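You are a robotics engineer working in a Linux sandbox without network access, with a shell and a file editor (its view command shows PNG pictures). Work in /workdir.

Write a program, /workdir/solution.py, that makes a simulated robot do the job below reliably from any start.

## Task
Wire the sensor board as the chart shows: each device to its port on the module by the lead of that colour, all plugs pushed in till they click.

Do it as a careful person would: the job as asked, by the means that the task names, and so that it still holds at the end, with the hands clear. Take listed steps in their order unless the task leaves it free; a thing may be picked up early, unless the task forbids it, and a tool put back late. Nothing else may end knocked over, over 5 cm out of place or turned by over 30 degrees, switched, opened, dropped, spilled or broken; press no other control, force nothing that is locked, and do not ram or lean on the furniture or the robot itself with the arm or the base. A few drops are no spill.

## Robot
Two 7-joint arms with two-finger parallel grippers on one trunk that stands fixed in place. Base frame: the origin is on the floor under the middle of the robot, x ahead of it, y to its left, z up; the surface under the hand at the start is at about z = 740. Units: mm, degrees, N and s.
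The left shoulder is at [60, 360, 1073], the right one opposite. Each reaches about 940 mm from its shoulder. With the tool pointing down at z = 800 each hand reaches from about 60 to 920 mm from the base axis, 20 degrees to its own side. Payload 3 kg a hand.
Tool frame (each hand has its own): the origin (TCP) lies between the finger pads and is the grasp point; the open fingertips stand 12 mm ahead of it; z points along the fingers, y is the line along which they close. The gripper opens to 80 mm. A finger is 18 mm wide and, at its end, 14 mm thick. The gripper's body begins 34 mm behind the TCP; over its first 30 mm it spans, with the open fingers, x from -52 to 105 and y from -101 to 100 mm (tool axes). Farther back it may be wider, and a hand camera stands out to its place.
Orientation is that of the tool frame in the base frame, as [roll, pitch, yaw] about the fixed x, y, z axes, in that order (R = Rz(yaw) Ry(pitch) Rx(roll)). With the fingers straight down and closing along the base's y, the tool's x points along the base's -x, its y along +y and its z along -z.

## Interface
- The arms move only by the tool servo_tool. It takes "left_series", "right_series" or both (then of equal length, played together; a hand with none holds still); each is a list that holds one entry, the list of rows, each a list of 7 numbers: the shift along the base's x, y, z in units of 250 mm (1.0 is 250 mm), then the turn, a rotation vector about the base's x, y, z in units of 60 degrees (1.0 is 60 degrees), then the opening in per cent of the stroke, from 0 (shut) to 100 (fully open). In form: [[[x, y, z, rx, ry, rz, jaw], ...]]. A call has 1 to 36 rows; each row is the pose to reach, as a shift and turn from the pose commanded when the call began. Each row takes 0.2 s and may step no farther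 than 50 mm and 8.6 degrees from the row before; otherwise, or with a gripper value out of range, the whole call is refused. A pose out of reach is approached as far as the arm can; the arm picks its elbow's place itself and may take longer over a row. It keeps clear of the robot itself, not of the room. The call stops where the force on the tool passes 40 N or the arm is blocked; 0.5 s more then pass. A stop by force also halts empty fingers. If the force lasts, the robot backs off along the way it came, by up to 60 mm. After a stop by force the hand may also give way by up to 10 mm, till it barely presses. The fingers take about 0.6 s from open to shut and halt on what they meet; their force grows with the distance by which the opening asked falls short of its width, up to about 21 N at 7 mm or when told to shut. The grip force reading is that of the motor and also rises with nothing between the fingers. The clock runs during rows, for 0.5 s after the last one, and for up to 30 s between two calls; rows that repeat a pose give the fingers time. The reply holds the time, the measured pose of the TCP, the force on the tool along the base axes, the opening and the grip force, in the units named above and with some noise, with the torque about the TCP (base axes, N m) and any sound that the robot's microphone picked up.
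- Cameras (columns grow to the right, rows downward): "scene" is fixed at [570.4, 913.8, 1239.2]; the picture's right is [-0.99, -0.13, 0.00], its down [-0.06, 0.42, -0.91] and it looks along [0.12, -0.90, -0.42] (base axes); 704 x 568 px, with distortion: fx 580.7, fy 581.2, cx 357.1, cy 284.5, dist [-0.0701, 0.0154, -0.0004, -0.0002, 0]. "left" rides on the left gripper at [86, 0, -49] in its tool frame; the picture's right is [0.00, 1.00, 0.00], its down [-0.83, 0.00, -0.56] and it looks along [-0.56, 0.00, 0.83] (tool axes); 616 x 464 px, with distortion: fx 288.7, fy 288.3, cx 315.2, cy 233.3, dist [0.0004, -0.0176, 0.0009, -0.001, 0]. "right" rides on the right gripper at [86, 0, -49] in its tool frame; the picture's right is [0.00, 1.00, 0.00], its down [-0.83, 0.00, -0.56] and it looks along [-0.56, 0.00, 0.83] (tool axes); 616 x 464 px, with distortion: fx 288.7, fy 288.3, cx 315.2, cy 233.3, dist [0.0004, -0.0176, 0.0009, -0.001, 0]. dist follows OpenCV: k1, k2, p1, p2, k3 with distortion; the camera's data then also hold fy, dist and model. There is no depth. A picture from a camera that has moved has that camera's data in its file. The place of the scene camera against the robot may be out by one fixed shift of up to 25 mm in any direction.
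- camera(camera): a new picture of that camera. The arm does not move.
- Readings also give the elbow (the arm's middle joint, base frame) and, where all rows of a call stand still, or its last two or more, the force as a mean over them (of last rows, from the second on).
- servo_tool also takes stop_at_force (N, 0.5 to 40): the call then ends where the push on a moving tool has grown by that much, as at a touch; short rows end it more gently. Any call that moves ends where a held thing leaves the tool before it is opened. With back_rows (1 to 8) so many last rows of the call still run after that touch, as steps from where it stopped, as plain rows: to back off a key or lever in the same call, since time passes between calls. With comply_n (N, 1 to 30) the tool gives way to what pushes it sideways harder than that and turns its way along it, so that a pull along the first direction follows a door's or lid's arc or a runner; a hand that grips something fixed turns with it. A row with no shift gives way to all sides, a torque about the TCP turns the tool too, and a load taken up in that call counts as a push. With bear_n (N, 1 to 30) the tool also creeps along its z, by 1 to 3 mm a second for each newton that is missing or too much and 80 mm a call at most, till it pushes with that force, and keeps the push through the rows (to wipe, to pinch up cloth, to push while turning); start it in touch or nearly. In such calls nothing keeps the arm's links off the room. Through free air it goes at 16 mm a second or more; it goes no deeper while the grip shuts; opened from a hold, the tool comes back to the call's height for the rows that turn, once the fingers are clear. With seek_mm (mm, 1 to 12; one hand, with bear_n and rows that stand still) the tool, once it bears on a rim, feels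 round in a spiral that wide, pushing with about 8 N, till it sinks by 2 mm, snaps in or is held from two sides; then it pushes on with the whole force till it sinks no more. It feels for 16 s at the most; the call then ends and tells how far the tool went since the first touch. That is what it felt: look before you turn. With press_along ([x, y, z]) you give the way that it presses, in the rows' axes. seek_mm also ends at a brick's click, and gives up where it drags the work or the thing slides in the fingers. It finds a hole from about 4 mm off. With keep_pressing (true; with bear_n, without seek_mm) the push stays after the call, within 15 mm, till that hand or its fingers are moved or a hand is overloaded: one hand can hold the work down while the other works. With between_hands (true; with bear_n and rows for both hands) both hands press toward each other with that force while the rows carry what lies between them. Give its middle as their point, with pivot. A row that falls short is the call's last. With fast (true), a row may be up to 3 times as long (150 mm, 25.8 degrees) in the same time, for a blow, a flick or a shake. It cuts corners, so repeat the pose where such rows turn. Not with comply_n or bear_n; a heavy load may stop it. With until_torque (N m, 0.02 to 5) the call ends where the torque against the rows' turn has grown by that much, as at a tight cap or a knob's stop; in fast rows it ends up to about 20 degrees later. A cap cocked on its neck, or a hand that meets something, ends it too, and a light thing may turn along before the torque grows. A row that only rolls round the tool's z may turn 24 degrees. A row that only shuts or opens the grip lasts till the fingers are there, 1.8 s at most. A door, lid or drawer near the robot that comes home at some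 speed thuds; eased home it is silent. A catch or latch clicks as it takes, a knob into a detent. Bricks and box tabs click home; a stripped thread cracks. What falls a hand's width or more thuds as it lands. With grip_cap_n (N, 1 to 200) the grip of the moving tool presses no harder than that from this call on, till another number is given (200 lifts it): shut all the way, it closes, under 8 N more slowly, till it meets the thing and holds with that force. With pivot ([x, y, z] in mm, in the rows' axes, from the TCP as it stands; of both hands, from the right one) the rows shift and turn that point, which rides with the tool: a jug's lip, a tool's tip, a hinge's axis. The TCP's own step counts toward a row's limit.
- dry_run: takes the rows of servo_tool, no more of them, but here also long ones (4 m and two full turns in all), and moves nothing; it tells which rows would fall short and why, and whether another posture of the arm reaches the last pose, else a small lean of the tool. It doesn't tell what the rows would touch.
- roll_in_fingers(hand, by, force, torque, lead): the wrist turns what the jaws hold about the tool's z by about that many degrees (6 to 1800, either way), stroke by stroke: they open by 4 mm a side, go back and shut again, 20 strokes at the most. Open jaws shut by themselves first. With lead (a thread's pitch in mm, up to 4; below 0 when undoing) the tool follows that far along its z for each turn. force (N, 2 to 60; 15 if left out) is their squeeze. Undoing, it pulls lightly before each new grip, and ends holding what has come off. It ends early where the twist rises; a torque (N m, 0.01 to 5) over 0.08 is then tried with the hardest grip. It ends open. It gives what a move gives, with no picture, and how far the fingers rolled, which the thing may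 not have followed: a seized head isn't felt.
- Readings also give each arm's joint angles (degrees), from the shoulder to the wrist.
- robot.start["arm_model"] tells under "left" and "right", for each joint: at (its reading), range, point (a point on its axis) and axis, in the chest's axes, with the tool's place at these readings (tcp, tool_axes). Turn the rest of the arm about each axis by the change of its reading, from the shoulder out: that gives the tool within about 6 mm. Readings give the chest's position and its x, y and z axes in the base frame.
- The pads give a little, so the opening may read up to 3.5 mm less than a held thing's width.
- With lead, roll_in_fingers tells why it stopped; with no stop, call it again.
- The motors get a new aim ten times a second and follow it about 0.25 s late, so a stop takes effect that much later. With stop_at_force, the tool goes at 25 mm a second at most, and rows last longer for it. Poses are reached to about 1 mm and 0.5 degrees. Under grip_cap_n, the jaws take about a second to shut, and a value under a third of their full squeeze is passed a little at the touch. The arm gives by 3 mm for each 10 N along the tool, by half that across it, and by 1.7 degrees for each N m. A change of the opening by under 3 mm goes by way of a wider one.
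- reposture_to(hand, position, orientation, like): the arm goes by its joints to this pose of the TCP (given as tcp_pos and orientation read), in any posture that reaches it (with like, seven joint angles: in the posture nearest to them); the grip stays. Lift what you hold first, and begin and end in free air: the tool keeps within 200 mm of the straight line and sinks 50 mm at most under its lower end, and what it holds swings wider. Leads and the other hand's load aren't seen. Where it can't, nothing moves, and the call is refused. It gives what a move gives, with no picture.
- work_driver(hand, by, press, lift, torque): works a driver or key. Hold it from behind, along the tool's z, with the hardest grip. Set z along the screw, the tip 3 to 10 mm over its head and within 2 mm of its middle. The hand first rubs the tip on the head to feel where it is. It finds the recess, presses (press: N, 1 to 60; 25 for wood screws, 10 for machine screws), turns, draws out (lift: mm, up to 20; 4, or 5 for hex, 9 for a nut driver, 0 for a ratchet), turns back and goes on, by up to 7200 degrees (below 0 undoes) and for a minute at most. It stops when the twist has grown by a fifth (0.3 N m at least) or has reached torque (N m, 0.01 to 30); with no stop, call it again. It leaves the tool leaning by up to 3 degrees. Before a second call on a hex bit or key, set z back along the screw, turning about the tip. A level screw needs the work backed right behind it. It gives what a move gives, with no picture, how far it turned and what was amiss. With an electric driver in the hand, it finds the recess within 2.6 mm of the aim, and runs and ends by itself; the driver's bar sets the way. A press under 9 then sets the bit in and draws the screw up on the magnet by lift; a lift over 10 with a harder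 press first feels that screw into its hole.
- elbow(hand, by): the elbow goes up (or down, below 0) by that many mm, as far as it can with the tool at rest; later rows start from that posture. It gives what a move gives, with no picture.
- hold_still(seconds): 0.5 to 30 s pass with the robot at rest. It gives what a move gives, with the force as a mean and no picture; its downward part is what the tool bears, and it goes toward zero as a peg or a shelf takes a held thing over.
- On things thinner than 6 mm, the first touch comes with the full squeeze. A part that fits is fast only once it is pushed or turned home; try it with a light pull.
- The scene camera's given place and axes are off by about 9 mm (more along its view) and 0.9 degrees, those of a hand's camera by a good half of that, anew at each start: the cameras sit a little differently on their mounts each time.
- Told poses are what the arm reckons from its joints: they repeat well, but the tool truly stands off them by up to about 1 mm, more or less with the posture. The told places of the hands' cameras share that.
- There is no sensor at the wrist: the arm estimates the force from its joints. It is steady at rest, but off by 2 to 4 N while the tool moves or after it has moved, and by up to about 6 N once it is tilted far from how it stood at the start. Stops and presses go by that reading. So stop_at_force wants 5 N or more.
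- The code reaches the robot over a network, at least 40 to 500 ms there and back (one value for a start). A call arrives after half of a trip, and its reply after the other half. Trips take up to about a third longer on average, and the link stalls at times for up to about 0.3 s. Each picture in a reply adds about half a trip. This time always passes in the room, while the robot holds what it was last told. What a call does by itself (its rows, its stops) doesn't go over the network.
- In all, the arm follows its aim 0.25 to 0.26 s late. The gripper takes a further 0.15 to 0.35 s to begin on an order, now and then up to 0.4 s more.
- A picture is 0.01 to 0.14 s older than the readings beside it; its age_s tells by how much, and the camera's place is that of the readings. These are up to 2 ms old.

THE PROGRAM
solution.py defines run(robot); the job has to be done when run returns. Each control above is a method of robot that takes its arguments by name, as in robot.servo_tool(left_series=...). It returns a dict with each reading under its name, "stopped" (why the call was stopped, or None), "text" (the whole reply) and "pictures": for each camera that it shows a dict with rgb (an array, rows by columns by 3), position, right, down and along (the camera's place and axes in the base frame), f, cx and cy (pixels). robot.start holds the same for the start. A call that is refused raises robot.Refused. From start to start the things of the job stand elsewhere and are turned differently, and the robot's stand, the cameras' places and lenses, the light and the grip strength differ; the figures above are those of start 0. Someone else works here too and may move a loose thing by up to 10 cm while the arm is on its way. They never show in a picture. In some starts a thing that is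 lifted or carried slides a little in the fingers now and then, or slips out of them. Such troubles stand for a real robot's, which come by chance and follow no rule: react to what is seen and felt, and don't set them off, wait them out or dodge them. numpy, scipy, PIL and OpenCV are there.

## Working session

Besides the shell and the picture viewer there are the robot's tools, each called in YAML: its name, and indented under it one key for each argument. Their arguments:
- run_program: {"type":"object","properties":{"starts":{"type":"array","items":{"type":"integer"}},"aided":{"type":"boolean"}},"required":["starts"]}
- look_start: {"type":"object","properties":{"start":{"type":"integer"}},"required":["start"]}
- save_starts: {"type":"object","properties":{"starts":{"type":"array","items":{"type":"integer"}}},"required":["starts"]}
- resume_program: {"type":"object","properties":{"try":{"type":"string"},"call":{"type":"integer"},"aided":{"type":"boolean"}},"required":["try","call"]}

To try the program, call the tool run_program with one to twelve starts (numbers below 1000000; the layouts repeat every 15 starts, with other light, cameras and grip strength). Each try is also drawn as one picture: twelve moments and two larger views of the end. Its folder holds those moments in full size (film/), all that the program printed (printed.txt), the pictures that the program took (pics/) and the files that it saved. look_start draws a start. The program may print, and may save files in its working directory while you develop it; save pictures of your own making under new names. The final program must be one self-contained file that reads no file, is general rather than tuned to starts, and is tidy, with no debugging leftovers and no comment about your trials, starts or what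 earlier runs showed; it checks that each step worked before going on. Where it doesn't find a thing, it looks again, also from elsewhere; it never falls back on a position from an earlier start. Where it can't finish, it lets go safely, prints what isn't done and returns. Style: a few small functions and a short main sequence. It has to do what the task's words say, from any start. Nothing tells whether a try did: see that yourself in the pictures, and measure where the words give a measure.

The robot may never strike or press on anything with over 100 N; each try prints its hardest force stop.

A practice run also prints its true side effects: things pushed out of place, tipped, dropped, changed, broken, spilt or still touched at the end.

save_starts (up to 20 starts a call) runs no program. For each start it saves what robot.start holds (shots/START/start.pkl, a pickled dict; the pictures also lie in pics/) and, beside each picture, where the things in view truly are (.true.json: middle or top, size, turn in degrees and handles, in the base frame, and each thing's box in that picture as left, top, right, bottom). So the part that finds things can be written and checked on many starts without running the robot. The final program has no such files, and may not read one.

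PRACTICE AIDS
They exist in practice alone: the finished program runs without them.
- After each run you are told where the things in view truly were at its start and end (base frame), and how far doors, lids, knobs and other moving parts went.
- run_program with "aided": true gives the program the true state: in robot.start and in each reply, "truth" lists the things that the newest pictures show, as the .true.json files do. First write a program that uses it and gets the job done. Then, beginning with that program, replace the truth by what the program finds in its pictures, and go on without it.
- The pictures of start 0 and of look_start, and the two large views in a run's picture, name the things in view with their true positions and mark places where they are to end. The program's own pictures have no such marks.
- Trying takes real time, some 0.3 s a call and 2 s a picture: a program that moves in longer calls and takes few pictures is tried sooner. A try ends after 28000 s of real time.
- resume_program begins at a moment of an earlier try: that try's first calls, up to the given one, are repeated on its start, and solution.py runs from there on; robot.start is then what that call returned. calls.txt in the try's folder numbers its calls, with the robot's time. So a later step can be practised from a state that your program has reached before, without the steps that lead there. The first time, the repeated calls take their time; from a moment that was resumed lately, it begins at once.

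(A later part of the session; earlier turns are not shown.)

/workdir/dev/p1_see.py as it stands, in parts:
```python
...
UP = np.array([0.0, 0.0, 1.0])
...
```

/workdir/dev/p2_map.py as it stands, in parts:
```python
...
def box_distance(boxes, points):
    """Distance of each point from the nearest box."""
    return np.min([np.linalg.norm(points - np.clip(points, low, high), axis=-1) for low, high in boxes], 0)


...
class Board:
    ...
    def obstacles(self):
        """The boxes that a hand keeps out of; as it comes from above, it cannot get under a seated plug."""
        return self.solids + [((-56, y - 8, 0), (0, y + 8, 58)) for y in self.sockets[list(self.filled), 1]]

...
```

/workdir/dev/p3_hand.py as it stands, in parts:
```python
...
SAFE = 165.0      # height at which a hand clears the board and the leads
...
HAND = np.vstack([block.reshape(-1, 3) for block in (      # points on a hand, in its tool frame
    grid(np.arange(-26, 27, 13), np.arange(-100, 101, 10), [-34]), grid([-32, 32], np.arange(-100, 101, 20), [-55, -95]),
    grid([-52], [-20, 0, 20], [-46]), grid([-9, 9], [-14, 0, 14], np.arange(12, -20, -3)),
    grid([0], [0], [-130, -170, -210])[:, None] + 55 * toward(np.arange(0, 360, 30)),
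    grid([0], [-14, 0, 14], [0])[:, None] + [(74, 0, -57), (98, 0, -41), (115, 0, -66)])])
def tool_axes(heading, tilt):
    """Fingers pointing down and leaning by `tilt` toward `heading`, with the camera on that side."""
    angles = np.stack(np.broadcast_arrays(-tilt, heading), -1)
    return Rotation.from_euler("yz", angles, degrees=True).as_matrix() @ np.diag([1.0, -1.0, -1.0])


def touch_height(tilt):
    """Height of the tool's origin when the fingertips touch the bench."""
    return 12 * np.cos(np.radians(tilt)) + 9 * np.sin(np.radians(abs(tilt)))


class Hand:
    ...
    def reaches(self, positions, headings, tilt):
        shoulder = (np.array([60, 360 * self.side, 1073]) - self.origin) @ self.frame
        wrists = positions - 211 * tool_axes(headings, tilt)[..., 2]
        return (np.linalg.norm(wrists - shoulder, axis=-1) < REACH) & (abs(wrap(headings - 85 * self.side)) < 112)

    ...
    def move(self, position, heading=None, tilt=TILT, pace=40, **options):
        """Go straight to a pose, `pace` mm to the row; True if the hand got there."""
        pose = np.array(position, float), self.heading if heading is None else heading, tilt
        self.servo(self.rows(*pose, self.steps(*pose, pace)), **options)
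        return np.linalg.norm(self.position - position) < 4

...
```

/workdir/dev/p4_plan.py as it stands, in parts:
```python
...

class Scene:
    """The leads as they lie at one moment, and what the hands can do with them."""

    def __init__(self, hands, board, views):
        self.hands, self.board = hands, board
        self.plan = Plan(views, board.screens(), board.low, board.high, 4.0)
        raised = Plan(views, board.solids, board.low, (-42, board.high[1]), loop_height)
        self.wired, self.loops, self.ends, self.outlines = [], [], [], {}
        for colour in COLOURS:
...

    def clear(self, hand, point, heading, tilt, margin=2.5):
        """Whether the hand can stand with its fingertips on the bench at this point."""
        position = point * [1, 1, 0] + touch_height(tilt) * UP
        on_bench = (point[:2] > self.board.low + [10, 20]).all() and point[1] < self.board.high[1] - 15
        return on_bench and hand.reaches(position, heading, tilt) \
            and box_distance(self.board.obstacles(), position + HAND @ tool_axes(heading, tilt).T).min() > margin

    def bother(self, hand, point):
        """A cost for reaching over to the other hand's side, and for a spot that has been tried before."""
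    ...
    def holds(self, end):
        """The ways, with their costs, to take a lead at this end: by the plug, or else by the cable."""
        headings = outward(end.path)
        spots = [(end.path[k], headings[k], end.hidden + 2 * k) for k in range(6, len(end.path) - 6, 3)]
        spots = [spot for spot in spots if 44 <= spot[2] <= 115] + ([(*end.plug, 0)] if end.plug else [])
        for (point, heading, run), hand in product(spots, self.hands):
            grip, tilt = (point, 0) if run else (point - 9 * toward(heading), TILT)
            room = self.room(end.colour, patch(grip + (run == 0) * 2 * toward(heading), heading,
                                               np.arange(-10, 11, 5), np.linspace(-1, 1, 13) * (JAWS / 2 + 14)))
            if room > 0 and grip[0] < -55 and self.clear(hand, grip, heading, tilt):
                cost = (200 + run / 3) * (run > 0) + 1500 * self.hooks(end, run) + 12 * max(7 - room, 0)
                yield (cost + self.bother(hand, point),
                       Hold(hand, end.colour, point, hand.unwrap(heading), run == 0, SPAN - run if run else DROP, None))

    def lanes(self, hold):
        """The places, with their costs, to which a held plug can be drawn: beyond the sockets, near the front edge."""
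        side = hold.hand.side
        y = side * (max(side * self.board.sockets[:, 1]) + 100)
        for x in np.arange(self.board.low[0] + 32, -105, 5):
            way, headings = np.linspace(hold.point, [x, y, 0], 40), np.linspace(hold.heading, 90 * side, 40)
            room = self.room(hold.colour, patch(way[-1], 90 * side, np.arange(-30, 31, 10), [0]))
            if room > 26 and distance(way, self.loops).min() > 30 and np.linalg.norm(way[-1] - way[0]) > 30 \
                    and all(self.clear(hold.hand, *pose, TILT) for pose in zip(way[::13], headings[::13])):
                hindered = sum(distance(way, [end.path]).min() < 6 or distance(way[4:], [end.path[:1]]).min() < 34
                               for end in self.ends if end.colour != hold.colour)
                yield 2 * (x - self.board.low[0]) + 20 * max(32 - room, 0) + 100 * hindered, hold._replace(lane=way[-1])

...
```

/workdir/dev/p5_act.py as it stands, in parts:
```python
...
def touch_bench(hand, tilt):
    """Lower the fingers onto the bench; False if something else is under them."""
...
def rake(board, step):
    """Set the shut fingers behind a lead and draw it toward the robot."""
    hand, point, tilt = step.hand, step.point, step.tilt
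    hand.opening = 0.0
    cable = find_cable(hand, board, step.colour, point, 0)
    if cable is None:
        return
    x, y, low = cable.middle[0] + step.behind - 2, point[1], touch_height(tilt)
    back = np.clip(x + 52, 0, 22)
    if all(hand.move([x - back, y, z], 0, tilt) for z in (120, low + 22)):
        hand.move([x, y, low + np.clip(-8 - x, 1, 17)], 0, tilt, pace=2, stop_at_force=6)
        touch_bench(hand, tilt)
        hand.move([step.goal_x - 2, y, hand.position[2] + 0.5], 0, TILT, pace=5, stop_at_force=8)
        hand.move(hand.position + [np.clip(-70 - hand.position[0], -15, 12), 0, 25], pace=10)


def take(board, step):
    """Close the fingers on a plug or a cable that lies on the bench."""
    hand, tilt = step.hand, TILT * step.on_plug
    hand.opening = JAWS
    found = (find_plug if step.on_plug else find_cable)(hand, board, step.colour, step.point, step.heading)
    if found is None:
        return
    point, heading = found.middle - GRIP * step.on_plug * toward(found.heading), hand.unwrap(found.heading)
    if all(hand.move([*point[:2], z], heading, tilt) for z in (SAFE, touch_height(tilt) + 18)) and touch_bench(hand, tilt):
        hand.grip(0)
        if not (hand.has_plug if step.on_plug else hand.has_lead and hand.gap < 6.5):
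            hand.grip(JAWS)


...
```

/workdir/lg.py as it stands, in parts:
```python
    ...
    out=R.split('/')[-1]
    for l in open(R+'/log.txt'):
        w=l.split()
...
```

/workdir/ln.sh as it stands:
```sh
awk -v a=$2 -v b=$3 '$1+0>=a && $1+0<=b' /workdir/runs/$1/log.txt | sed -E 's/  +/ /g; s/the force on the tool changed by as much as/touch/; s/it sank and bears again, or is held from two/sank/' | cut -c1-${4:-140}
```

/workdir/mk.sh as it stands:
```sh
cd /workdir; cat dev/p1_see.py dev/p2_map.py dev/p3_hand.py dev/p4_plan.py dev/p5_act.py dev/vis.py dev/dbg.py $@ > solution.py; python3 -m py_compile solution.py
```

View /workdir/v/a.png

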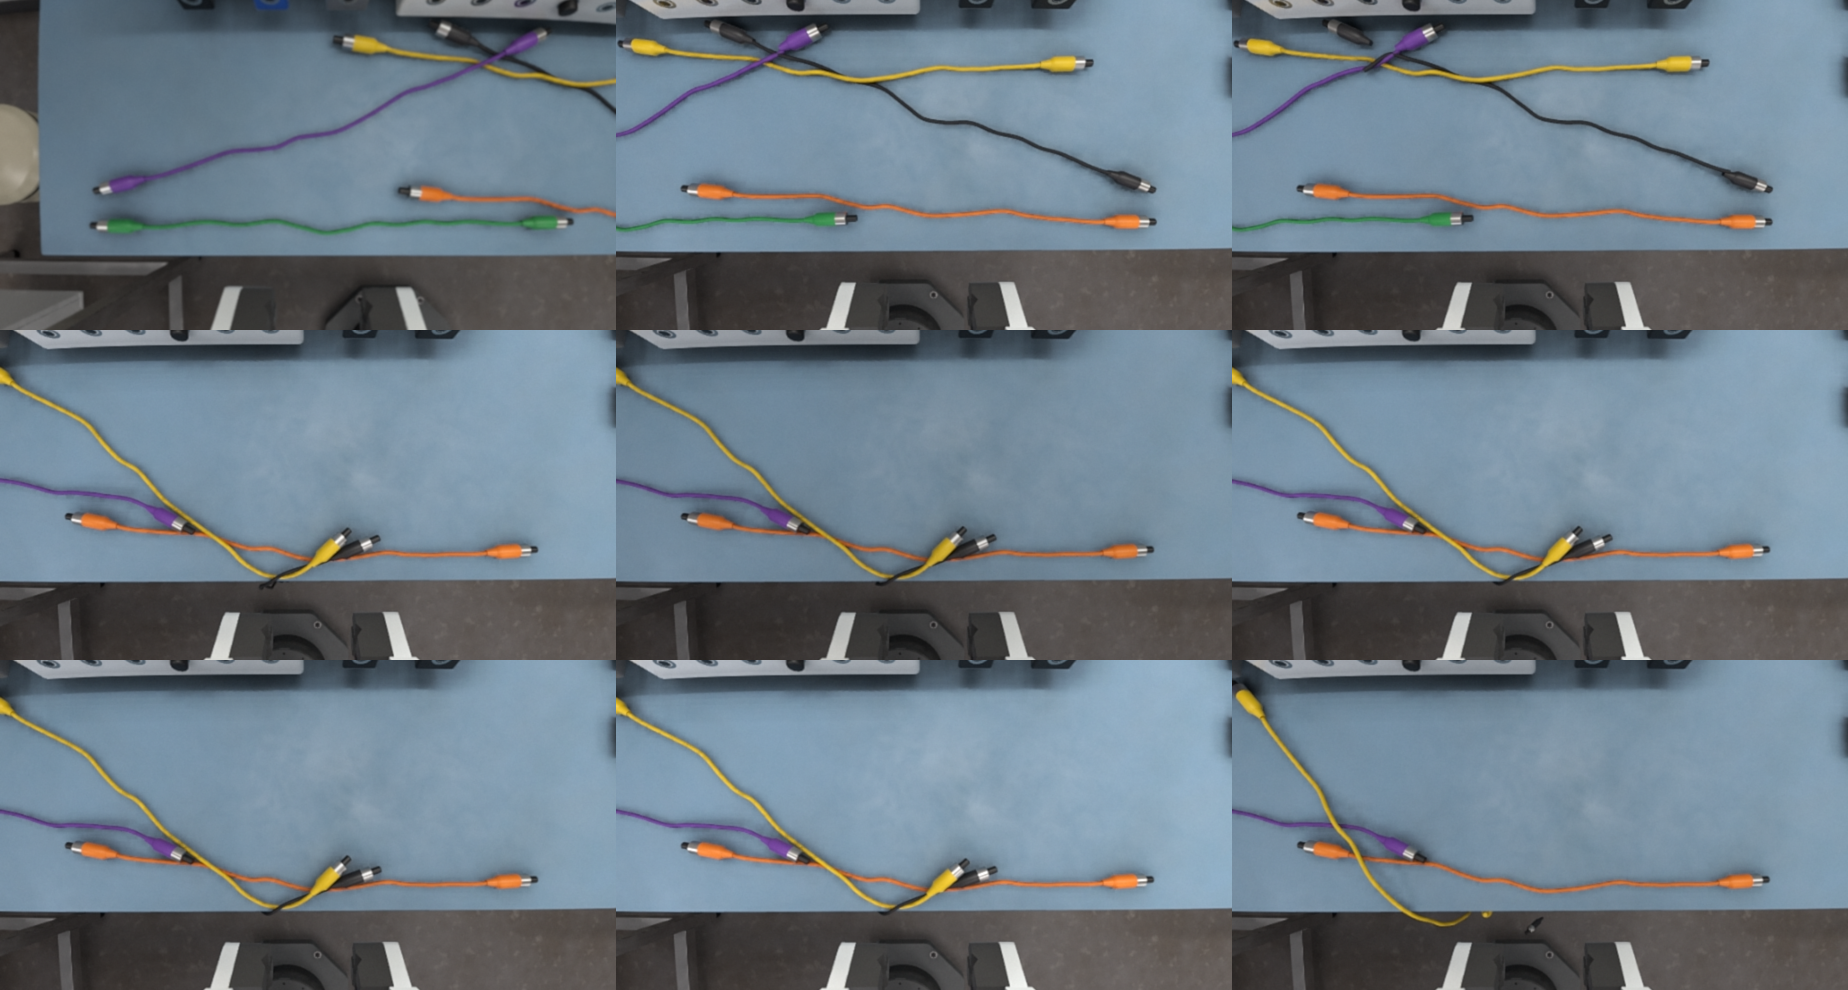

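```bash
cd /workdir && grep -c thud runs/*/log.txt | grep -v ":0" | tr '\n' ' '; echo; grep thud runs/*/log.txt | sed -E 's/  +/ /g; s/q \[[^]]*\]//; s/runs\///; s/\/log.txt//' | cut -c1-170 | head -40; grep -l "floor" runs/*/printed.txt
```

```text
runs/012_start0/log.txt:1 runs/018_start0/log.txt:3 runs/018_start3/log.txt:2 runs/018_start6/log.txt:1 runs/019_start15/log.txt:1 runs/025_start71/log.txt:1 runs/025_start73/log.txt:1 runs/026_start83/log.txt:1 runs/026_start86/log.txt:2 
012_start0: 37 l [-82.4 432. 34. ] h-1 E107.9 F [-1 -1 2] g79.9  the arm was blocked (forearm on something ou heard: thud 
018_start0: 432 l [-160.5 213.8 210.5] h10 E0.9 F [0 0 2] g28.2  heard: thud 
018_start0: 500 r [-179.6 -50.5 169.3] h-10 E0.5 F [ 4 -1 -1] g27.9  heard: thud 
018_start0: 822 l [-159.7 219.7 210. ] h10 E0.4 F [-1 0 3] g27.5  heard: thud 
018_start3: 755 l [-160.3 142.7 210.6] h10 E0.3 F [ 3 3 -1] g28.1  heard: thud 
018_start3: 758 r [-160. -182.6 209.8] h-10 E0.5 F [-2 0 -4] g27.5  heard: thud 
018_start6: 317 r [-180. -49.3 170.1] h-10 E0.4 F [1 1 1] g27.7  heard: thud 
019_start15: 630 r [-159.4 -183.2 70.2] h-10 E1.1 F [0 1 0] g28.3  heard: thud 
025_start71: 174 r [-215. -308.5 190.3] h-90 E1.4 F [ 1 0 -1] g0.0  the held thing left the tool; the commanded heard: thud 
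025_start73: 543 r [-152.9 -296.4 143.3] h-86 E46.7 F [ 2 0 -3] g0.0  the held thing left the tool; the commanded heard: thud 
026_start83: 279 l [-159.3 387.4 304.2] h103 E279.8 F [-2 3 0] g0.0  the held thing left the tool; the commanded heard: thud 
026_start86: 123 l [-215.6 379.5 234.8] h0 E0.8 F [0 1 2] g27.7  heard: thud, thud, thud, thud 
026_start86: 124 r [ -93.5 -183.5 165. ] h0 E0.5 F [-2 -2 -1] g0.0  heard: thud, thud, thud, thud 
```

```bash
cd /workdir && sh ln.sh 026_start78 122 128 150; echo; sh ln.sh 026_start79 151 158 150; echo; sh ln.sh 026_start79 177 183 150; echo;  sh ln.sh 026_start83 107 113 150; echo; grep "thing left" runs/026*/log.txt | sed -E 's/  +/ /g; s/q \[[^]]*\]//; s/runs\///; s/\/log.txt//' | cut -c1-100; grep LOOK runs/026_start81/log.txt | tail -7
```

```text
 123 l [-67. 197.6 119.4] h0 E1.0 F [0 0 0] g0.0 q [-36 46 52 113 -97 31 -98] 
 124 l [-66.1 197. 36.8] h-0 E0.8 F [1 0 1] g0.0 q [ -32 56 46 108 -110 32 -90] 
 125 l [-65.8 198.5 32.3] h-0 E0.9 F [1 0 0] g0.0 q [ -32 57 46 108 -110 32 -90] 
 126 l [-66. 198.8 15.9] h-0 E5.0 F [1 0 1] g0.0 q [ -30 59 44 106 -112 32 -89] the force on the tool passed its limit at 40 
 127 l [-65.9 199. 16.7] h-0 E0.2 F [1 0 1] g0.0 q [ -30 59 45 106 -113 32 -88] 
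 128 l [-107. 197.9 17.4] h-0 E0.8 F [ 1 -1 0] g0.0 q [ -32 55 45 114 -117 32 -81] 

 152 l [-215.8 380.3 235.6] h-0 E1.0 F [2 0 1] g0.0 q [-110 28 98 148 -82 18 -123] 
 153 r [-104.9 -132.3 163.8] h-89 E1.8 F [ 0 -1 1] g22.0 q [ -7 47 47 89 -58 86 -35] 
 155 r [-100.8 -166.3 164.8] h-93 E0.7 F [ 0 -1 0] g22.0 q [-11 46 48 91 -58 86 -34] 
 156 r [-100.3 -166.5 78.8] h-93 E45.9 F [-4 -2 4] g22.0 q [ -8 53 42 90 -62 80 -30] the force on the tool passed its limit at 40 
 157 r [-101.2 -166.8 165.5] h-92 E1.1 F [ 0 -1 1] g22.0 q [-10 45 45 91 -56 85 -35] 
 158 both [-214.2 259.4 234.7] h-0 E1.1 g0.0 F[1 1 2] [-214.6 -99.7 234.2] h0 E0.9 g22.0 F[-1 0 2] 

 178 l [-66.3 265. 119.2] h0 E1.2 F [0 0 1] g0.0 q [ -43 44 50 116 -98 26 -102] 
 179 l [-66.7 267.4 36.8] h-0 E1.5 F [1 0 1] g0.0 q [ -38 54 44 110 -112 26 -93] 
 180 l [-66.3 265.8 32.1] h-0 E0.3 F [1 1 2] g0.0 q [ -38 55 44 110 -112 26 -92] 
 181 l [-66.5 266.4 15.6] h-0 E4.7 F [1 0 0] g9.2 q [ -37 57 43 108 -114 26 -91] the force on the tool passed its limit at 40 
 182 l [-66.3 265.9 15.4] h-0 E1.0 F [1 0 1] g0.0 q [ -37 57 43 108 -115 26 -91] 
 183 l [-94.8 266.1 15.7] h-0 E0.3 F [2 0 0] g0.0 q [ -38 54 43 114 -119 27 -85] 

 107 l [-52.8 335.4 164.5] h-0 E1.0 F [1 1 1] g0.0 q [ -56 44 58 116 -89 26 -118] 
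 109 l [-21.2 335.2 120.2] h0 E1.1 F [ 1 3 -2] g0.0 q [ -51 54 53 108 -126 24 -89] 
 110 l [-22.1 334.3 37. ] h0 E0.7 F [ 2 2 -1] g0.0 q [ -48 64 50 103 -138 27 -83] 
 111 l [ -1.5 335.2 15. ] h-0 E1.5 F [1 2 1] g10.1 q [ -44 68 48 97 -137 25 -86] the force on the tool passed its limit at 40 
 112 l [ -1.7 335.4 15. ] h-0 E4.2 F [1 2 0] g0.0 q [ -44 68 48 97 -138 25 -85] touch 
 113 l [ -1.7 335.2 15. ] h-0 E0.7 F [1 2 0] g0.0 q [ -45 68 48 97 -137 25 -85] 

026_start75: 47 r [-211.9 -150.4 37.2] h-90 E161.1 F [ 0 -1 -1] g0.0  the held thing left the tool; 
026_start77: 271 r [-202.1 -309.7 56.2] h-90 E137.6 F [-1 2 -3] g0.0  the held thing left the tool; 
026_start77: 284 l [-174. 465.4 60.9] h92 E129.1 F [-1 -1 -1] g0.0  the held thing left the tool; th
026_start80: 384 l [-171.4 465. 93.6] h101 E96.4 F [ 0 0 -1] g0.0  the held thing left the tool; the
026_start83: 279 l [-159.3 387.4 304.2] h103 E279.8 F [-2 3 0] g0.0  the held thing left the tool; t
LOOK 9 call 169 
LOOK 10 call 217 7:2/0.8 9:6/0.7
LOOK 11 call 234 7:2/0.8 9:4/0.7
LOOK 12 call 304 0:2/1.0 4:2/0.9 7:2/0.8 9:2/0.7
LOOK 13 call 352 0:2/1.0 4:2/0.9 5:2/0.9 7:2/0.8 8:2/1.0 9:4/0.7
LOOK 14 call 398 0:0/1.0 2:2/1.0 4:2/0.9 5:2/0.9 6:2/1.0 7:2/0.8 8:2/1.0 9:2/0.7
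LOOK 15 call 447 0:2/1.0 1:2/1.0 2:2/1.0 3:2/1.0 4:2/0.9 5:2/0.9 6:2/1.0 7:2/0.8 8:2/1.0 9:2/0.7
```

```bash
cd /workdir && python3 - <<'EOF'
def sub(f,a,b,n=1):
    s=open(f).read();assert s.count(a)==n,(f,a,s.count(a));open(f,'w').write(s.replace(a,b))
f='dev/p4_plan.py'
sub(f,'''    def clear(self, hand, point, heading, tilt, margin=2.5):
        """Whether the hand can stand with its fingertips on the bench at this point."""
        position = point * [1, 1, 0] + touch_height(tilt) * UP
        on_bench = (point[:2] > self.board.low + [10, 20]).all() and point[1] < self.board.high[1] - 15
        return on_bench and hand.reaches(position, heading, tilt) \\
            and box_distance(self.board.obstacles(), position + HAND @ tool_axes(heading, tilt).T).min() > margin

''','')
sub(f,'''class Scene:''','''def clear(hand, board, point, heading, tilt, margin=2.5):
    """Whether the hand can stand with its fingertips on the bench at this point."""
    position = point * [1, 1, 0] + touch_height(tilt) * UP
    on_bench = (point[:2] > board.low + [10, 20]).all() and point[1] < board.high[1] - 15
    return on_bench and hand.reaches(position, heading, tilt) \\
        and box_distance(board.obstacles(), position + HAND @ tool_axes(heading, tilt).T).min() > margin


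class Scene:''')
sub(f,'self.clear(hand, ','clear(hand, self.board, ',2)
sub(f,'self.clear(hold.hand, ','clear(hold.hand, self.board, ')
f='dev/p5_act.py'
sub(f,'''    """Set the shut fingers behind a lead and draw it toward the robot."""
    hand, point, tilt = step.hand, step.point, step.tilt
    hand.opening = 0.0
''','''    """Set the fingers, all but shut, behind a lead and draw it toward the robot."""
    hand, point, tilt = step.hand, step.point, step.tilt
    hand.opening = 3.0
''')
sub(f,'''    if all(hand.move([*point[:2], z], heading, tilt) for z in (SAFE, touch_height(tilt) + 18)) and touch_bench(hand, tilt):
''','''    if not clear(hand, board, point, heading, tilt, 2):
        return
    if all(hand.move([*point[:2], z], heading, tilt) for z in (SAFE, touch_height(tilt) + 18)) and touch_bench(hand, tilt):
''')
EOF
grep -n "clear(" dev/p4_plan.py; sh mk.sh; sh ln.sh 026_start75 383 393 170; echo; sh ln.sh 026_start79 224 233 170; echo; sh ln.sh 026_start77 190 196 170
```

```text
36:def clear(hand, board, point, heading, tilt, margin=2.5):
111:            if room > 0 and grip[0] < -55 and clear(hand, self.board, grip, heading, tilt):
124:                    and all(clear(hold.hand, self.board, *pose, TILT) for pose in zip(way[::13], headings[::13])):
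157:                if clear(hand, self.board, tip - [2, 0, 0], 0, tilt, 0.7):
 383 l [-100.6 231.8 118.6] h0 E1.0 F [ 0 2 -1] g13.9 q [ -48 48 60 121 -104 34 -96] 
 385 l [-57.3 232. 57.9] h0 E0.5 F [-2 0 0] g13.9 q [ -41 59 53 110 -109 35 -98] 
 386 l [-43.2 232.4 57.7] h-0 E0.8 F [-1 2 -1] g13.9 q [ -40 60 52 107 -108 34 -100] 
 387 l [-29. 231.4 61.8] h0 E14.8 F [-1 2 0] g13.9 q [ -38 60 52 104 -103 35 -103] sank 
 388 l [-25.6 231.4 58.1] h0 E3.5 F [-19 2 4] g13.9 q [ -37 61 51 103 -102 35 -105] heard: snap 
 389 l [-25.6 231.4 58.2] h0 E0.1 F [-1 1 0] g27.9 q [ -37 61 51 103 -102 35 -105] 
 390 l [-34.9 231.9 137.4] h0 E5.8 F [ 0 1 -1] g27.9 q [ -43 52 58 109 -93 36 -109] FAR 
 391 l [-34.6 233. 164.8] h0 E1.2 F [-2 1 -1] g27.9 q [ -44 49 60 110 -89 36 -112] 
 392 l [-215.6 378.8 235.8] h0 E1.6 F [ 1 1 -2] g27.9 q [-110 28 98 148 -82 18 -122] 
 393 r [-100.2 -18.6 119.4] h0 E0.8 F [-1 0 -1] g14.1 q [-12 48 48 105 -91 40 -89] 

 224 l [-100.5 -60.7 119. ] h-0 E0.6 F [2 1 1] g13.8 q [-122 -44 155 101 -18 14 -121] 
 226 l [-57. -60. 58.1] h-0 E0.6 F [1 0 1] g13.8 q [-127 -56 157 89 -11 14 -126] 
 227 l [-43.3 -60.2 56.8] h0 E1.1 F [2 1 2] g13.8 q [-128 -58 156 85 -6 15 -131] 
 228 l [-30.4 -61.4 61.4] h1 E13.7 F [ 1 -1 1] g13.8 q [-130 -59 158 81 -5 19 -133] sank 
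 229 l [-26.1 -61.5 58. ] h0 E4.5 F [-21 4 6] g13.8 q [-131 -60 159 79 -5 20 -134] heard: snap FAR 
 230 l [-26.2 -61.5 58. ] h0 E0.1 F [ 2 -1 2] g27.8 q [-131 -60 159 79 -5 20 -134] 
 231 l [-33.1 -59.9 136.3] h0 E8.4 F [1 1 1] g27.8 q [-123 -52 151 85 7 23 -143] FAR 
 232 l [-33.2 -60.5 165.5] h0 E0.8 F [2 0 1] g27.8 q [-122 -49 150 86 7 25 -143] 
 233 both [-215.4 260.2 234.6] h0 E0.6 g27.8 F[1 0 0] [-214.9 -99.5 234.8] h0 E0.5 g27.8 F[0 0 0] 

 192 l [-215.1 380.2 235.3] h-0 E0.4 F [ 2 -2 0] g27.9 q [-110 31 98 148 -82 20 -124] 
 193 r [-126. 97.4 166.2] h-83 E6.2 F [ 2 0 -2] g21.9 q [ 34 75 43 28 -64 107 -46] FAR 
 195 r [-118.6 60.1 164.9] h-84 E1.9 F [ 1 -1 -2] g21.9 q [ -5 61 62 80 -55 71 -35] 
 196 r [-117.9 57.2 30.4] h-84 E1.2 F [ 0 -2 0] g21.9 q [ -2 72 54 78 -61 61 -34] 
```

run_program:
  starts: [91,93,94,96,97,98,100,101,102,103,104,116]

```text
start 91: the program ran to its end; ended at 981 s after 437 calls; force stops 0; side effects: none; picture: runs/028_start91/film.png
truly, at the start (base frame, mm): yellow lead middle [740.0, 16.0, 743.0]; yellow plug middle [736.0, 248.0, 747.0], turned 156.0 degrees; yellow plug middle [742.0, -217.0, 747.0], turned 168.0 degrees; green lead middle [614.0, 198.0, 744.0]; green plug middle [672.0, 423.0, 747.0], turned 151.0 degrees; green plug middle [543.0, -23.0, 747.0], turned -179.0 degrees; purple lead middle [629.0, 122.0, 744.0]; purple plug middle [616.0, 353.0, 747.0], turned 5.0 degrees; purple plug middle [626.0, -111.0, 747.0], turned -179.0 degrees; orange lead middle [586.0, 23.0, 743.0]; orange plug middle [588.0, 255.0, 747.0], turned 141.0 degrees; orange plug middle [594.0, -210.0, 747.0], turned 163.0 degrees; black lead middle [698.0, 124.0, 743.0]; black plug middle [721.0, 355.0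, 747.0], turned 162.0 degrees; black plug middle [675.0, -108.0, 747.0], turned 160.0 degrees
truly, at the end (base frame, mm): yellow lead middle [646.0, 245.0, 765.0]; yellow plug middle [747.0, 375.0, 789.0], turned 91.0 degrees; yellow plug middle [747.0, 108.0, 789.0], turned 88.0 degrees; green lead middle [634.0, 213.0, 759.0]; green plug middle [747.0, 303.0, 789.0], turned 83.0 degrees; green plug middle [747.0, 150.0, 790.0], turned -75.0 degrees; purple lead middle [640.0, 106.0, 763.0]; purple plug middle [747.0, 231.0, 790.0], turned -125.0 degrees; purple plug middle [747.0, -18.0, 790.0], turned 119.0 degrees; orange lead middle [633.0, -43.0, 764.0]; orange plug middle [747.0, 66.0, 790.0], turned 98.0 degrees; orange plug middle [747.0, -145.0, 790.0], turned -133.0 degrees; black lead middle [629.0, -147.0, 762.0]; black plug middle [746.0, -61.0, 789.0], turned 58.0 degrees; black plug middle [747.0, -220.0, 790.0], turned 0.0 degrees

start 93: the program ran to its end; ended at 986 s after 428 calls; force stops 0; side effects: none; picture: runs/028_start93/film.png
truly, at the start (base frame, mm): yellow lead middle [718.0, 119.0, 745.0]; yellow plug middle [749.0, 339.0, 747.0], turned -179.0 degrees; yellow plug middle [574.0, -32.0, 748.0], turned -77.0 degrees; green lead middle [550.0, 85.0, 743.0]; green plug middle [541.0, 318.0, 747.0], turned 168.0 degrees; green plug middle [556.0, -147.0, 747.0], turned 170.0 degrees; purple lead middle [639.0, 111.0, 743.0]; purple plug middle [640.0, 344.0, 747.0], turned 149.0 degrees; purple plug middle [636.0, -121.0, 747.0], turned 168.0 degrees; orange lead middle [595.0, 27.0, 743.0]; orange plug middle [591.0, 259.0, 747.0], turned 153.0 degrees; orange plug middle [598.0, -206.0, 747.0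], turned 170.0 degrees; black lead middle [731.0, -34.0, 743.0]; black plug middle [723.0, 199.0, 747.0], turned 165.0 degrees; black plug middle [737.0, -266.0, 747.0], turned 165.0 degrees
truly, at the end (base frame, mm): yellow lead middle [646.0, 231.0, 770.0]; yellow plug middle [747.0, 374.0, 791.0], turned -90.0 degrees; yellow plug middle [747.0, 108.0, 790.0], turned -91.0 degrees; green lead middle [630.0, 228.0, 761.0]; green plug middle [747.0, 303.0, 790.0], turned -163.0 degrees; green plug middle [748.0, 150.0, 790.0], turned 89.0 degrees; purple lead middle [640.0, 105.0, 765.0]; purple plug middle [747.0, 231.0, 790.0], turned 134.0 degrees; purple plug middle [747.0, -18.0, 790.0], turned 62.0 degrees; orange lead middle [634.0, -41.0, 762.0]; orange plug middle [747.0, 65.0, 790.0], turned -144.0 degrees; orange plug middle [747.0, -145.0, 790.0], turned 134.0 degrees; black lead middle [629.0, -149.0, 763.0]; black plug middle [747.0, -61.0, 790.0], turned 167.0 degrees; black plug middle [747.0, -221.0, 790.0], turned 95.0 degrees

start 94: the program ran to its end; ended at 859 s after 392 calls; force stops 0; side effects: none; picture: runs/028_start94/film.png
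truly, at the start (base frame, mm): yellow lead middle [743.0, 58.0, 743.0]; yellow plug middle [754.0, 290.0, 747.0], turned 152.0 degrees; yellow plug middle [731.0, -175.0, 747.0], turned 165.0 degrees; green lead middle [545.0, 85.0, 743.0]; green plug middle [549.0, 317.0, 747.0], turned 166.0 degrees; green plug middle [539.0, -148.0, 747.0], turned 165.0 degrees; purple lead middle [637.0, 135.0, 743.0]; purple plug middle [653.0, 367.0, 747.0], turned 147.0 degrees; purple plug middle [619.0, -97.0, 747.0], turned 161.0 degrees; orange lead middle [639.0, -82.0, 743.0]; orange plug middle [657.0, 150.0, 747.0], turned 140.0 degrees; orange plug middle [630.0, -314.0, 747.0], turned 161.0 degrees; black lead middle [672.0, 21.0, 743.0]; black plug middle [671.0, 254.0, 747.0], turned 167.0 degrees; black plug middle [672.0, -211.0, 747.0], turned 166.0 degrees
truly, at the end (base frame, mm): yellow lead middle [644.0, 241.0, 763.0]; yellow plug middle [748.0, 375.0, 790.0], turned 67.0 degrees; yellow plug middle [748.0, 108.0, 790.0], turned -89.0 degrees; green lead middle [628.0, 222.0, 764.0]; green plug middle [748.0, 302.0, 790.0], turned 130.0 degrees; green plug middle [748.0, 150.0, 790.0], turned -176.0 degrees; purple lead middle [639.0, 108.0, 766.0]; purple plug middle [748.0, 230.0, 790.0], turned 87.0 degrees; purple plug middle [747.0, -18.0, 790.0], turned 79.0 degrees; orange lead middle [635.0, -43.0, 763.0]; orange plug middle [747.0, 66.0, 790.0], turned 92.0 degrees; orange plug middle [747.0, -146.0, 791.0], turned 56.0 degrees; black lead middle [628.0, -141.0, 764.0]; black plug middle [747.0, -61.0, 790.0], turned -79.0 degrees; black plug middle [747.0, -220.0, 790.0], turned 140.0 degrees

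start 96: the program ran to its end; ended at 1579 s after 649 calls; force stops 0; side effects: none; picture: runs/028_start96/film.png
truly, at the start (base frame, mm): yellow lead middle [716.0, 38.0, 743.0]; yellow plug middle [714.0, 271.0, 747.0], turned 147.0 degrees; yellow plug middle [726.0, -194.0, 747.0], turned 165.0 degrees; green lead middle [601.0, 160.0, 745.0]; green plug middle [576.0, 382.0, 747.0], turned 177.0 degrees; green plug middle [735.0, -5.0, 751.0], turned 55.0 degrees; purple lead middle [740.0, 153.0, 750.0]; purple plug middle [716.0, 384.0, 747.0], turned 5.0 degrees; purple plug middle [719.0, -74.0, 750.0], turned 172.0 degrees; orange lead middle [585.0, 26.0, 744.0]; orange plug middle [660.0, 242.0, 747.0], turned 140.0 degrees; orange plug middle [566.0, -203.0, 747.0], turned 175.0 degrees; black lead middle [736.0, -51.0, 744.0]; black plug middle [725.0, 181.0, 747.0], turned 177.0 degrees; black plug middle [757.0, -283.0, 747.0], turned 2.0 degrees
truly, at the end (base frame, mm): yellow lead middle [658.0, 260.0, 763.0]; yellow plug middle [748.0, 375.0, 790.0], turned -91.0 degrees; yellow plug middle [747.0, 108.0, 791.0], turned -85.0 degrees; green lead middle [631.0, 228.0, 764.0]; green plug middle [747.0, 302.0, 791.0], turned -9.0 degrees; green plug middle [747.0, 150.0, 789.0], turned 69.0 degrees; purple lead middle [639.0, 108.0, 768.0]; purple plug middle [747.0, 230.0, 791.0], turned -94.0 degrees; purple plug middle [747.0, -18.0, 790.0], turned -88.0 degrees; orange lead middle [634.0, -39.0, 763.0]; orange plug middle [747.0, 66.0, 790.0], turned 88.0 degrees; orange plug middle [747.0, -145.0, 790.0], turned 152.0 degrees; black lead middle [625.0, -137.0, 775.0]; black plug middle [745.0, -60.0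, 791.0], turned -95.0 degrees; black plug middle [745.0, -220.0, 791.0], turned -88.0 degrees

start 97: the program ran to its end; ended at 1343 s after 617 calls; force stops 0; side effects: none; picture: runs/028_start97/film.png
truly, at the start (base frame, mm): yellow lead middle [714.0, 158.0, 743.0]; yellow plug middle [681.0, 388.0, 747.0], turned 163.0 degrees; yellow plug middle [746.0, -72.0, 747.0], turned 176.0 degrees; green lead middle [573.0, 137.0, 743.0]; green plug middle [594.0, 368.0, 747.0], turned 162.0 degrees; green plug middle [550.0, -95.0, 747.0], turned 160.0 degrees; purple lead middle [639.0, 134.0, 743.0]; purple plug middle [633.0, 367.0, 747.0], turned 157.0 degrees; purple plug middle [643.0, -98.0, 747.0], turned 169.0 degrees; orange lead middle [599.0, -62.0, 743.0]; orange plug middle [609.0, 171.0, 747.0], turned 153.0 degrees; orange plug middle [587.0, -294.0, 747.0], turned 165.0 degrees; black lead middle [763.0, -33.0, 743.0]; black plug middle [750.0, 199.0, 747.0], turned 170.0 degrees; black plug middle [775.0, -265.0, 747.0], turned 169.0 degrees
truly, at the end (base frame, mm): yellow lead middle [643.0, 243.0, 769.0]; yellow plug middle [748.0, 375.0, 790.0], turned 115.0 degrees; yellow plug middle [747.0, 107.0, 791.0], turned 66.0 degrees; green lead middle [630.0, 216.0, 762.0]; green plug middle [748.0, 303.0, 790.0], turned 90.0 degrees; green plug middle [748.0, 150.0, 790.0], turned 100.0 degrees; purple lead middle [639.0, 105.0, 768.0]; purple plug middle [748.0, 231.0, 790.0], turned 94.0 degrees; purple plug middle [747.0, -18.0, 790.0], turned 86.0 degrees; orange lead middle [637.0, -38.0, 759.0]; orange plug middle [747.0, 66.0, 790.0], turned -90.0 degrees; orange plug middle [745.0, -145.0, 789.0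], turned -105.0 degrees; black lead middle [628.0, -145.0, 766.0]; black plug middle [747.0, -61.0, 790.0], turned -91.0 degrees; black plug middle [747.0, -221.0, 790.0], turned -86.0 degrees

start 98: the program ran to its end; ended at 982 s after 432 calls; force stops 1, the hardest at 40 N; side effects: none; picture: runs/028_start98/film.png
truly, at the start (base frame, mm): yellow lead middle [754.0, 160.0, 743.0]; yellow plug middle [759.0, 392.0, 747.0], turned 154.0 degrees; yellow plug middle [748.0, -73.0, 747.0], turned 166.0 degrees; green lead middle [558.0, 119.0, 743.0]; green plug middle [545.0, 352.0, 747.0], turned 170.0 degrees; green plug middle [569.0, -113.0, 747.0], turned 169.0 degrees; purple lead middle [643.0, 133.0, 743.0]; purple plug middle [664.0, 365.0, 747.0], turned 147.0 degrees; purple plug middle [621.0, -98.0, 747.0], turned 163.0 degrees; orange lead middle [719.0, 79.0, 743.0]; orange plug middle [721.0, 311.0, 747.0], turned 152.0 degrees; orange plug middle [715.0, -154.0, 747.0], turned -80.0 degrees; black lead middle [702.0, -34.0, 743.0]; black plug middle [665.0, 195.0, 747.0], turned 172.0 degrees; black plug middle [743.0, -263.0, 747.0], turned 174.0 degrees
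truly, at the end (base frame, mm): yellow lead middle [648.0, 243.0, 763.0]; yellow plug middle [748.0, 374.0, 790.0], turned 10.0 degrees; yellow plug middle [748.0, 108.0, 790.0], turned 87.0 degrees; green lead middle [628.0, 223.0, 764.0]; green plug middle [748.0, 303.0, 790.0], turned 88.0 degrees; green plug middle [747.0, 150.0, 790.0], turned 68.0 degrees; purple lead middle [640.0, 105.0, 766.0]; purple plug middle [748.0, 231.0, 790.0], turned 61.0 degrees; purple plug middle [747.0, -19.0, 790.0], turned -77.0 degrees; orange lead middle [634.0, -38.0, 763.0]; orange plug middle [747.0, 66.0, 790.0], turned -90.0 degrees; orange plug middle [747.0, -145.0, 790.0], turned -89.0 degrees; black lead middle [628.0, -145.0, 764.0]; black plug middle [747.0, -60.0, 790.0], turned 53.0 degrees; black plug middle [747.0, -220.0, 790.0], turned -46.0 degrees

start 100: the program ran to its end; ended at 2006 s after 990 calls; force stops 0; side effects: none; picture: runs/028_start100/film.png
truly, at the start (base frame, mm): yellow lead middle [710.0, 119.0, 743.0]; yellow plug middle [735.0, 351.0, 747.0], turned 149.0 degrees; yellow plug middle [684.0, -112.0, 747.0], turned 161.0 degrees; green lead middle [573.0, 141.0, 743.0]; green plug middle [573.0, 374.0, 747.0], turned 167.0 degrees; green plug middle [572.0, -91.0, 747.0], turned 166.0 degrees; purple lead middle [633.0, 113.0, 743.0]; purple plug middle [623.0, 346.0, 747.0], turned 158.0 degrees; purple plug middle [642.0, -119.0, 747.0], turned 170.0 degrees; orange lead middle [597.0, 21.0, 743.0]; orange plug middle [597.0, 253.0, 747.0], turned 155.0 degrees; orange plug middle [594.0, -212.0, 747.0], turned 167.0 degrees; black lead middle [756.0, -91.0, 743.0]; black plug middle [736.0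, 140.0, 747.0], turned 172.0 degrees; black plug middle [774.0, -323.0, 747.0], turned 171.0 degrees
truly, at the end (base frame, mm): yellow lead middle [644.0, 240.0, 763.0]; yellow plug middle [747.0, 375.0, 790.0], turned 82.0 degrees; yellow plug middle [747.0, 108.0, 789.0], turned 127.0 degrees; green lead middle [567.0, 140.0, 743.0]; green plug middle [566.0, 373.0, 748.0], turned 166.0 degrees; green plug middle [563.0, -92.0, 748.0], turned -179.0 degrees; purple lead middle [641.0, 108.0, 763.0]; purple plug middle [747.0, 231.0, 790.0], turned -127.0 degrees; purple plug middle [747.0, -18.0, 790.0], turned 64.0 degrees; orange lead middle [632.0, -40.0, 771.0]; orange plug middle [747.0, 66.0, 791.0], turned 132.0 degrees; orange plug middle [747.0, -145.0, 790.0], turned -40.0 degrees; black lead middle [627.0, -139.0, 768.0]; black plug middle [747.0, -60.0, 790.0], turned 63.0 degrees; black plug middle [747.0, -220.0, 790.0], turned 42.0 degrees
Not done (dev time cap); leads not wired: green

start 101: the program ran to its end; ended at 1033 s after 433 calls; force stops 0; side effects: none; picture: runs/028_start101/film.png
truly, at the start (base frame, mm): yellow lead middle [717.0, -15.0, 745.0]; yellow plug middle [740.0, 214.0, 747.0], turned 171.0 degrees; yellow plug middle [717.0, -244.0, 747.0], turned -6.0 degrees; green lead middle [559.0, 85.0, 743.0]; green plug middle [562.0, 317.0, 747.0], turned 167.0 degrees; green plug middle [556.0, -148.0, 747.0], turned 165.0 degrees; purple lead middle [721.0, 204.0, 745.0]; purple plug middle [688.0, 434.0, 747.0], turned 50.0 degrees; purple plug middle [756.0, -26.0, 747.0], turned -68.0 degrees; orange lead middle [580.0, -4.0, 743.0]; orange plug middle [590.0, 228.0, 747.0], turned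 153.0 degrees; orange plug middle [569.0, -236.0, 747.0], turned 165.0 degrees; black lead middle [709.0, -89.0, 743.0]; black plug middle [758.0, 134.0, 747.0], turned 169.0 degrees; black plug middle [659.0, -314.0, 747.0], turned 164.0 degrees
truly, at the end (base frame, mm): yellow lead middle [644.0, 239.0, 763.0]; yellow plug middle [747.0, 374.0, 790.0], turned -90.0 degrees; yellow plug middle [748.0, 108.0, 790.0], turned -90.0 degrees; green lead middle [628.0, 226.0, 766.0]; green plug middle [747.0, 303.0, 790.0], turned 175.0 degrees; green plug middle [747.0, 149.0, 791.0], turned 0.0 degrees; purple lead middle [638.0, 106.0, 764.0]; purple plug middle [747.0, 230.0, 789.0], turned -88.0 degrees; purple plug middle [747.0, -18.0, 789.0], turned -92.0 degrees; orange lead middle [634.0, -42.0, 764.0]; orange plug middle [747.0, 65.0, 791.0], turned 125.0 degrees; orange plug middle [747.0, -146.0, 790.0], turned 113.0 degrees; black lead middle [628.0, -145.0, 762.0]; black plug middle [747.0, -60.0, 790.0], turned 90.0 degrees; black plug middle [747.0, -220.0, 789.0], turned 163.0 degrees

start 102: the program ran to its end; ended at 1108 s after 476 calls; force stops 0; side effects: none; picture: runs/028_start102/film.png
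truly, at the start (base frame, mm): yellow lead middle [705.0, 131.0, 743.0]; yellow plug middle [717.0, 363.0, 747.0], turned 152.0 degrees; yellow plug middle [691.0, -101.0, 747.0], turned 164.0 degrees; green lead middle [542.0, 97.0, 743.0]; green plug middle [539.0, 330.0, 747.0], turned 168.0 degrees; green plug middle [545.0, -135.0, 747.0], turned 167.0 degrees; purple lead middle [621.0, 112.0, 743.0]; purple plug middle [599.0, 344.0, 747.0], turned 161.0 degrees; purple plug middle [641.0, -120.0, 747.0], turned 173.0 degrees; orange lead middle [592.0, 31.0, 743.0]; orange plug middle [581.0, 264.0, 747.0], turned 158.0 degrees; orange plug middle [601.0, -201.0, 747.0], turned 170.0 degrees; black lead middle [724.0, -51.0, 743.0]; black plug middle [740.0, 181.0, 747.0], turned 163.0 degrees; black plug middle [706.0, -283.0, 747.0], turned 162.0 degrees
truly, at the end (base frame, mm): yellow lead middle [644.0, 243.0, 762.0]; yellow plug middle [746.0, 375.0, 791.0], turned 170.0 degrees; yellow plug middle [747.0, 109.0, 789.0], turned 108.0 degrees; green lead middle [628.0, 228.0, 765.0]; green plug middle [747.0, 303.0, 790.0], turned -90.0 degrees; green plug middle [747.0, 150.0, 789.0], turned 156.0 degrees; purple lead middle [639.0, 107.0, 764.0]; purple plug middle [747.0, 231.0, 790.0], turned 70.0 degrees; purple plug middle [747.0, -18.0, 789.0], turned 156.0 degrees; orange lead middle [634.0, -42.0, 761.0]; orange plug middle [747.0, 66.0, 790.0], turned 73.0 degrees; orange plug middle [747.0, -145.0, 789.0], turned -150.0 degrees; black lead middle [629.0, -144.0, 762.0]; black plug middle [747.0, -60.0, 789.0], turned 75.0 degrees; black plug middle [747.0, -220.0, 790.0], turned -167.0 degrees

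start 103: the program ran to its end; ended at 982 s after 466 calls; force stops 0; side effects: none; picture: runs/028_start103/film.png
truly, at the start (base frame, mm): yellow lead middle [730.0, 176.0, 743.0]; yellow plug middle [749.0, 406.0, 747.0], turned 160.0 degrees; yellow plug middle [716.0, -56.0, 747.0], turned 168.0 degrees; green lead middle [627.0, 178.0, 743.0]; green plug middle [680.0, 404.0, 747.0], turned 161.0 degrees; green plug middle [556.0, -43.0, 747.0], turned 148.0 degrees; purple lead middle [735.0, 94.0, 744.0]; purple plug middle [719.0, 327.0, 747.0], turned 0.0 degrees; purple plug middle [751.0, -138.0, 747.0], turned -174.0 degrees; orange lead middle [607.0, -33.0, 744.0]; orange plug middle [580.0, 197.0, 747.0], turned 9.0 degrees; orange plug middle [595.0, -264.0, 747.0], turned 173.0 degrees; black lead middle [765.0, -75.0, 743.0]; black plug middle [742.0, 157.0, 747.0], turned 169.0 degrees; black plug middle [794.0, -306.0, 747.0], turned 169.0 degrees
truly, at the end (base frame, mm): yellow lead middle [642.0, 240.0, 769.0]; yellow plug middle [747.0, 375.0, 790.0], turned -92.0 degrees; yellow plug middle [747.0, 108.0, 790.0], turned -90.0 degrees; green lead middle [629.0, 229.0, 761.0]; green plug middle [747.0, 303.0, 789.0], turned -63.0 degrees; green plug middle [747.0, 150.0, 790.0], turned 80.0 degrees; purple lead middle [640.0, 109.0, 764.0]; purple plug middle [747.0, 231.0, 790.0], turned -105.0 degrees; purple plug middle [747.0, -18.0, 790.0], turned 42.0 degrees; orange lead middle [634.0, -42.0, 763.0]; orange plug middle [747.0, 66.0, 790.0], turned -78.0 degrees; orange plug middle [747.0, -145.0, 790.0], turned 76.0 degrees; black lead middle [629.0, -142.0, 764.0]; black plug middle [747.0,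 -60.0, 790.0], turned 102.0 degrees; black plug middle [747.0, -220.0, 790.0], turned 59.0 degrees

start 104: the program ran to its end; ended at 963 s after 407 calls; force stops 0; side effects: none; picture: runs/028_start104/film.png
truly, at the start (base frame, mm): yellow lead middle [691.0, 188.0, 743.0]; yellow plug middle [691.0, 419.0, 747.0], turned 154.0 degrees; yellow plug middle [646.0, -38.0, 747.0], turned 134.0 degrees; green lead middle [572.0, 140.0, 743.0]; green plug middle [571.0, 372.0, 747.0], turned 167.0 degrees; green plug middle [572.0, -93.0, 747.0], turned 165.0 degrees; purple lead middle [731.0, 92.0, 743.0]; purple plug middle [758.0, 323.0, 747.0], turned 136.0 degrees; purple plug middle [701.0, -138.0, 747.0], turned 159.0 degrees; orange lead middle [584.0, -18.0, 743.0]; orange plug middle [584.0, 215.0, 747.0], turned 172.0 degrees; orange plug middle [583.0, -250.0, 747.0], turned 166.0 degrees; black lead middle [715.0, -25.0, 745.0]; black plug middle [609.0, 164.0, 747.0], turned 51.0 degrees; black plug middle [717.0, -250.0, 747.0], turned 174.0 degrees
truly, at the end (base frame, mm): yellow lead middle [644.0, 241.0, 762.0]; yellow plug middle [748.0, 374.0, 790.0], turned -87.0 degrees; yellow plug middle [747.0, 107.0, 789.0], turned -116.0 degrees; green lead middle [628.0, 231.0, 762.0]; green plug middle [747.0, 302.0, 789.0], turned -32.0 degrees; green plug middle [748.0, 150.0, 790.0], turned 89.0 degrees; purple lead middle [639.0, 106.0, 766.0]; purple plug middle [748.0, 231.0, 790.0], turned -89.0 degrees; purple plug middle [747.0, -18.0, 790.0], turned -88.0 degrees; orange lead middle [634.0, -40.0, 764.0]; orange plug middle [747.0, 66.0, 790.0], turned -99.0 degrees; orange plug middle [747.0, -145.0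, 791.0], turned 59.0 degrees; black lead middle [628.0, -139.0, 765.0]; black plug middle [747.0, -60.0, 790.0], turned -60.0 degrees; black plug middle [747.0, -220.0, 790.0], turned 60.0 degrees

start 116: the program ran to its end; ended at 919 s after 441 calls; force stops 0; side effects: none; picture: runs/028_start116/film.png
truly, at the start (base frame, mm): yellow lead middle [717.0, -15.0, 745.0]; yellow plug middle [740.0, 214.0, 747.0], turned 171.0 degrees; yellow plug middle [717.0, -244.0, 747.0], turned -6.0 degrees; green lead middle [559.0, 85.0, 743.0]; green plug middle [562.0, 317.0, 747.0], turned 167.0 degrees; green plug middle [556.0, -148.0, 747.0], turned 165.0 degrees; purple lead middle [721.0, 204.0, 745.0]; purple plug middle [688.0, 434.0, 747.0], turned 50.0 degrees; purple plug middle [756.0, -26.0, 747.0], turned -68.0 degrees; orange lead middle [580.0, -4.0, 743.0]; orange plug middle [590.0, 228.0, 747.0], turned 153.0 degrees; orange plug middle [569.0, -236.0, 747.0], turned 165.0 degrees; black lead middle [709.0, -89.0, 743.0]; black plug middle [758.0, 134.0, 747.0], turned 169.0 degrees; black plug middle [659.0, -314.0, 747.0], turned 164.0 degrees
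truly, at the end (base frame, mm): yellow lead middle [644.0, 242.0, 763.0]; yellow plug middle [748.0, 375.0, 790.0], turned 85.0 degrees; yellow plug middle [747.0, 108.0, 790.0], turned 87.0 degrees; green lead middle [628.0, 231.0, 764.0]; green plug middle [748.0, 303.0, 790.0], turned -83.0 degrees; green plug middle [747.0, 150.0, 790.0], turned 65.0 degrees; purple lead middle [641.0, 104.0, 761.0]; purple plug middle [747.0, 231.0, 790.0], turned -57.0 degrees; purple plug middle [747.0, -19.0, 790.0], turned 104.0 degrees; orange lead middle [634.0, -41.0, 763.0]; orange plug middle [747.0, 66.0, 790.0], turned 82.0 degrees; orange plug middle [747.0, -145.0, 790.0], turned -78.0 degrees; black lead middle [629.0, -145.0, 763.0]; black plug middle [747.0, -60.0, 790.0], turned 88.0 degrees; black plug middle [747.0, -220.0, 790.0], turned -77.0 degrees
```

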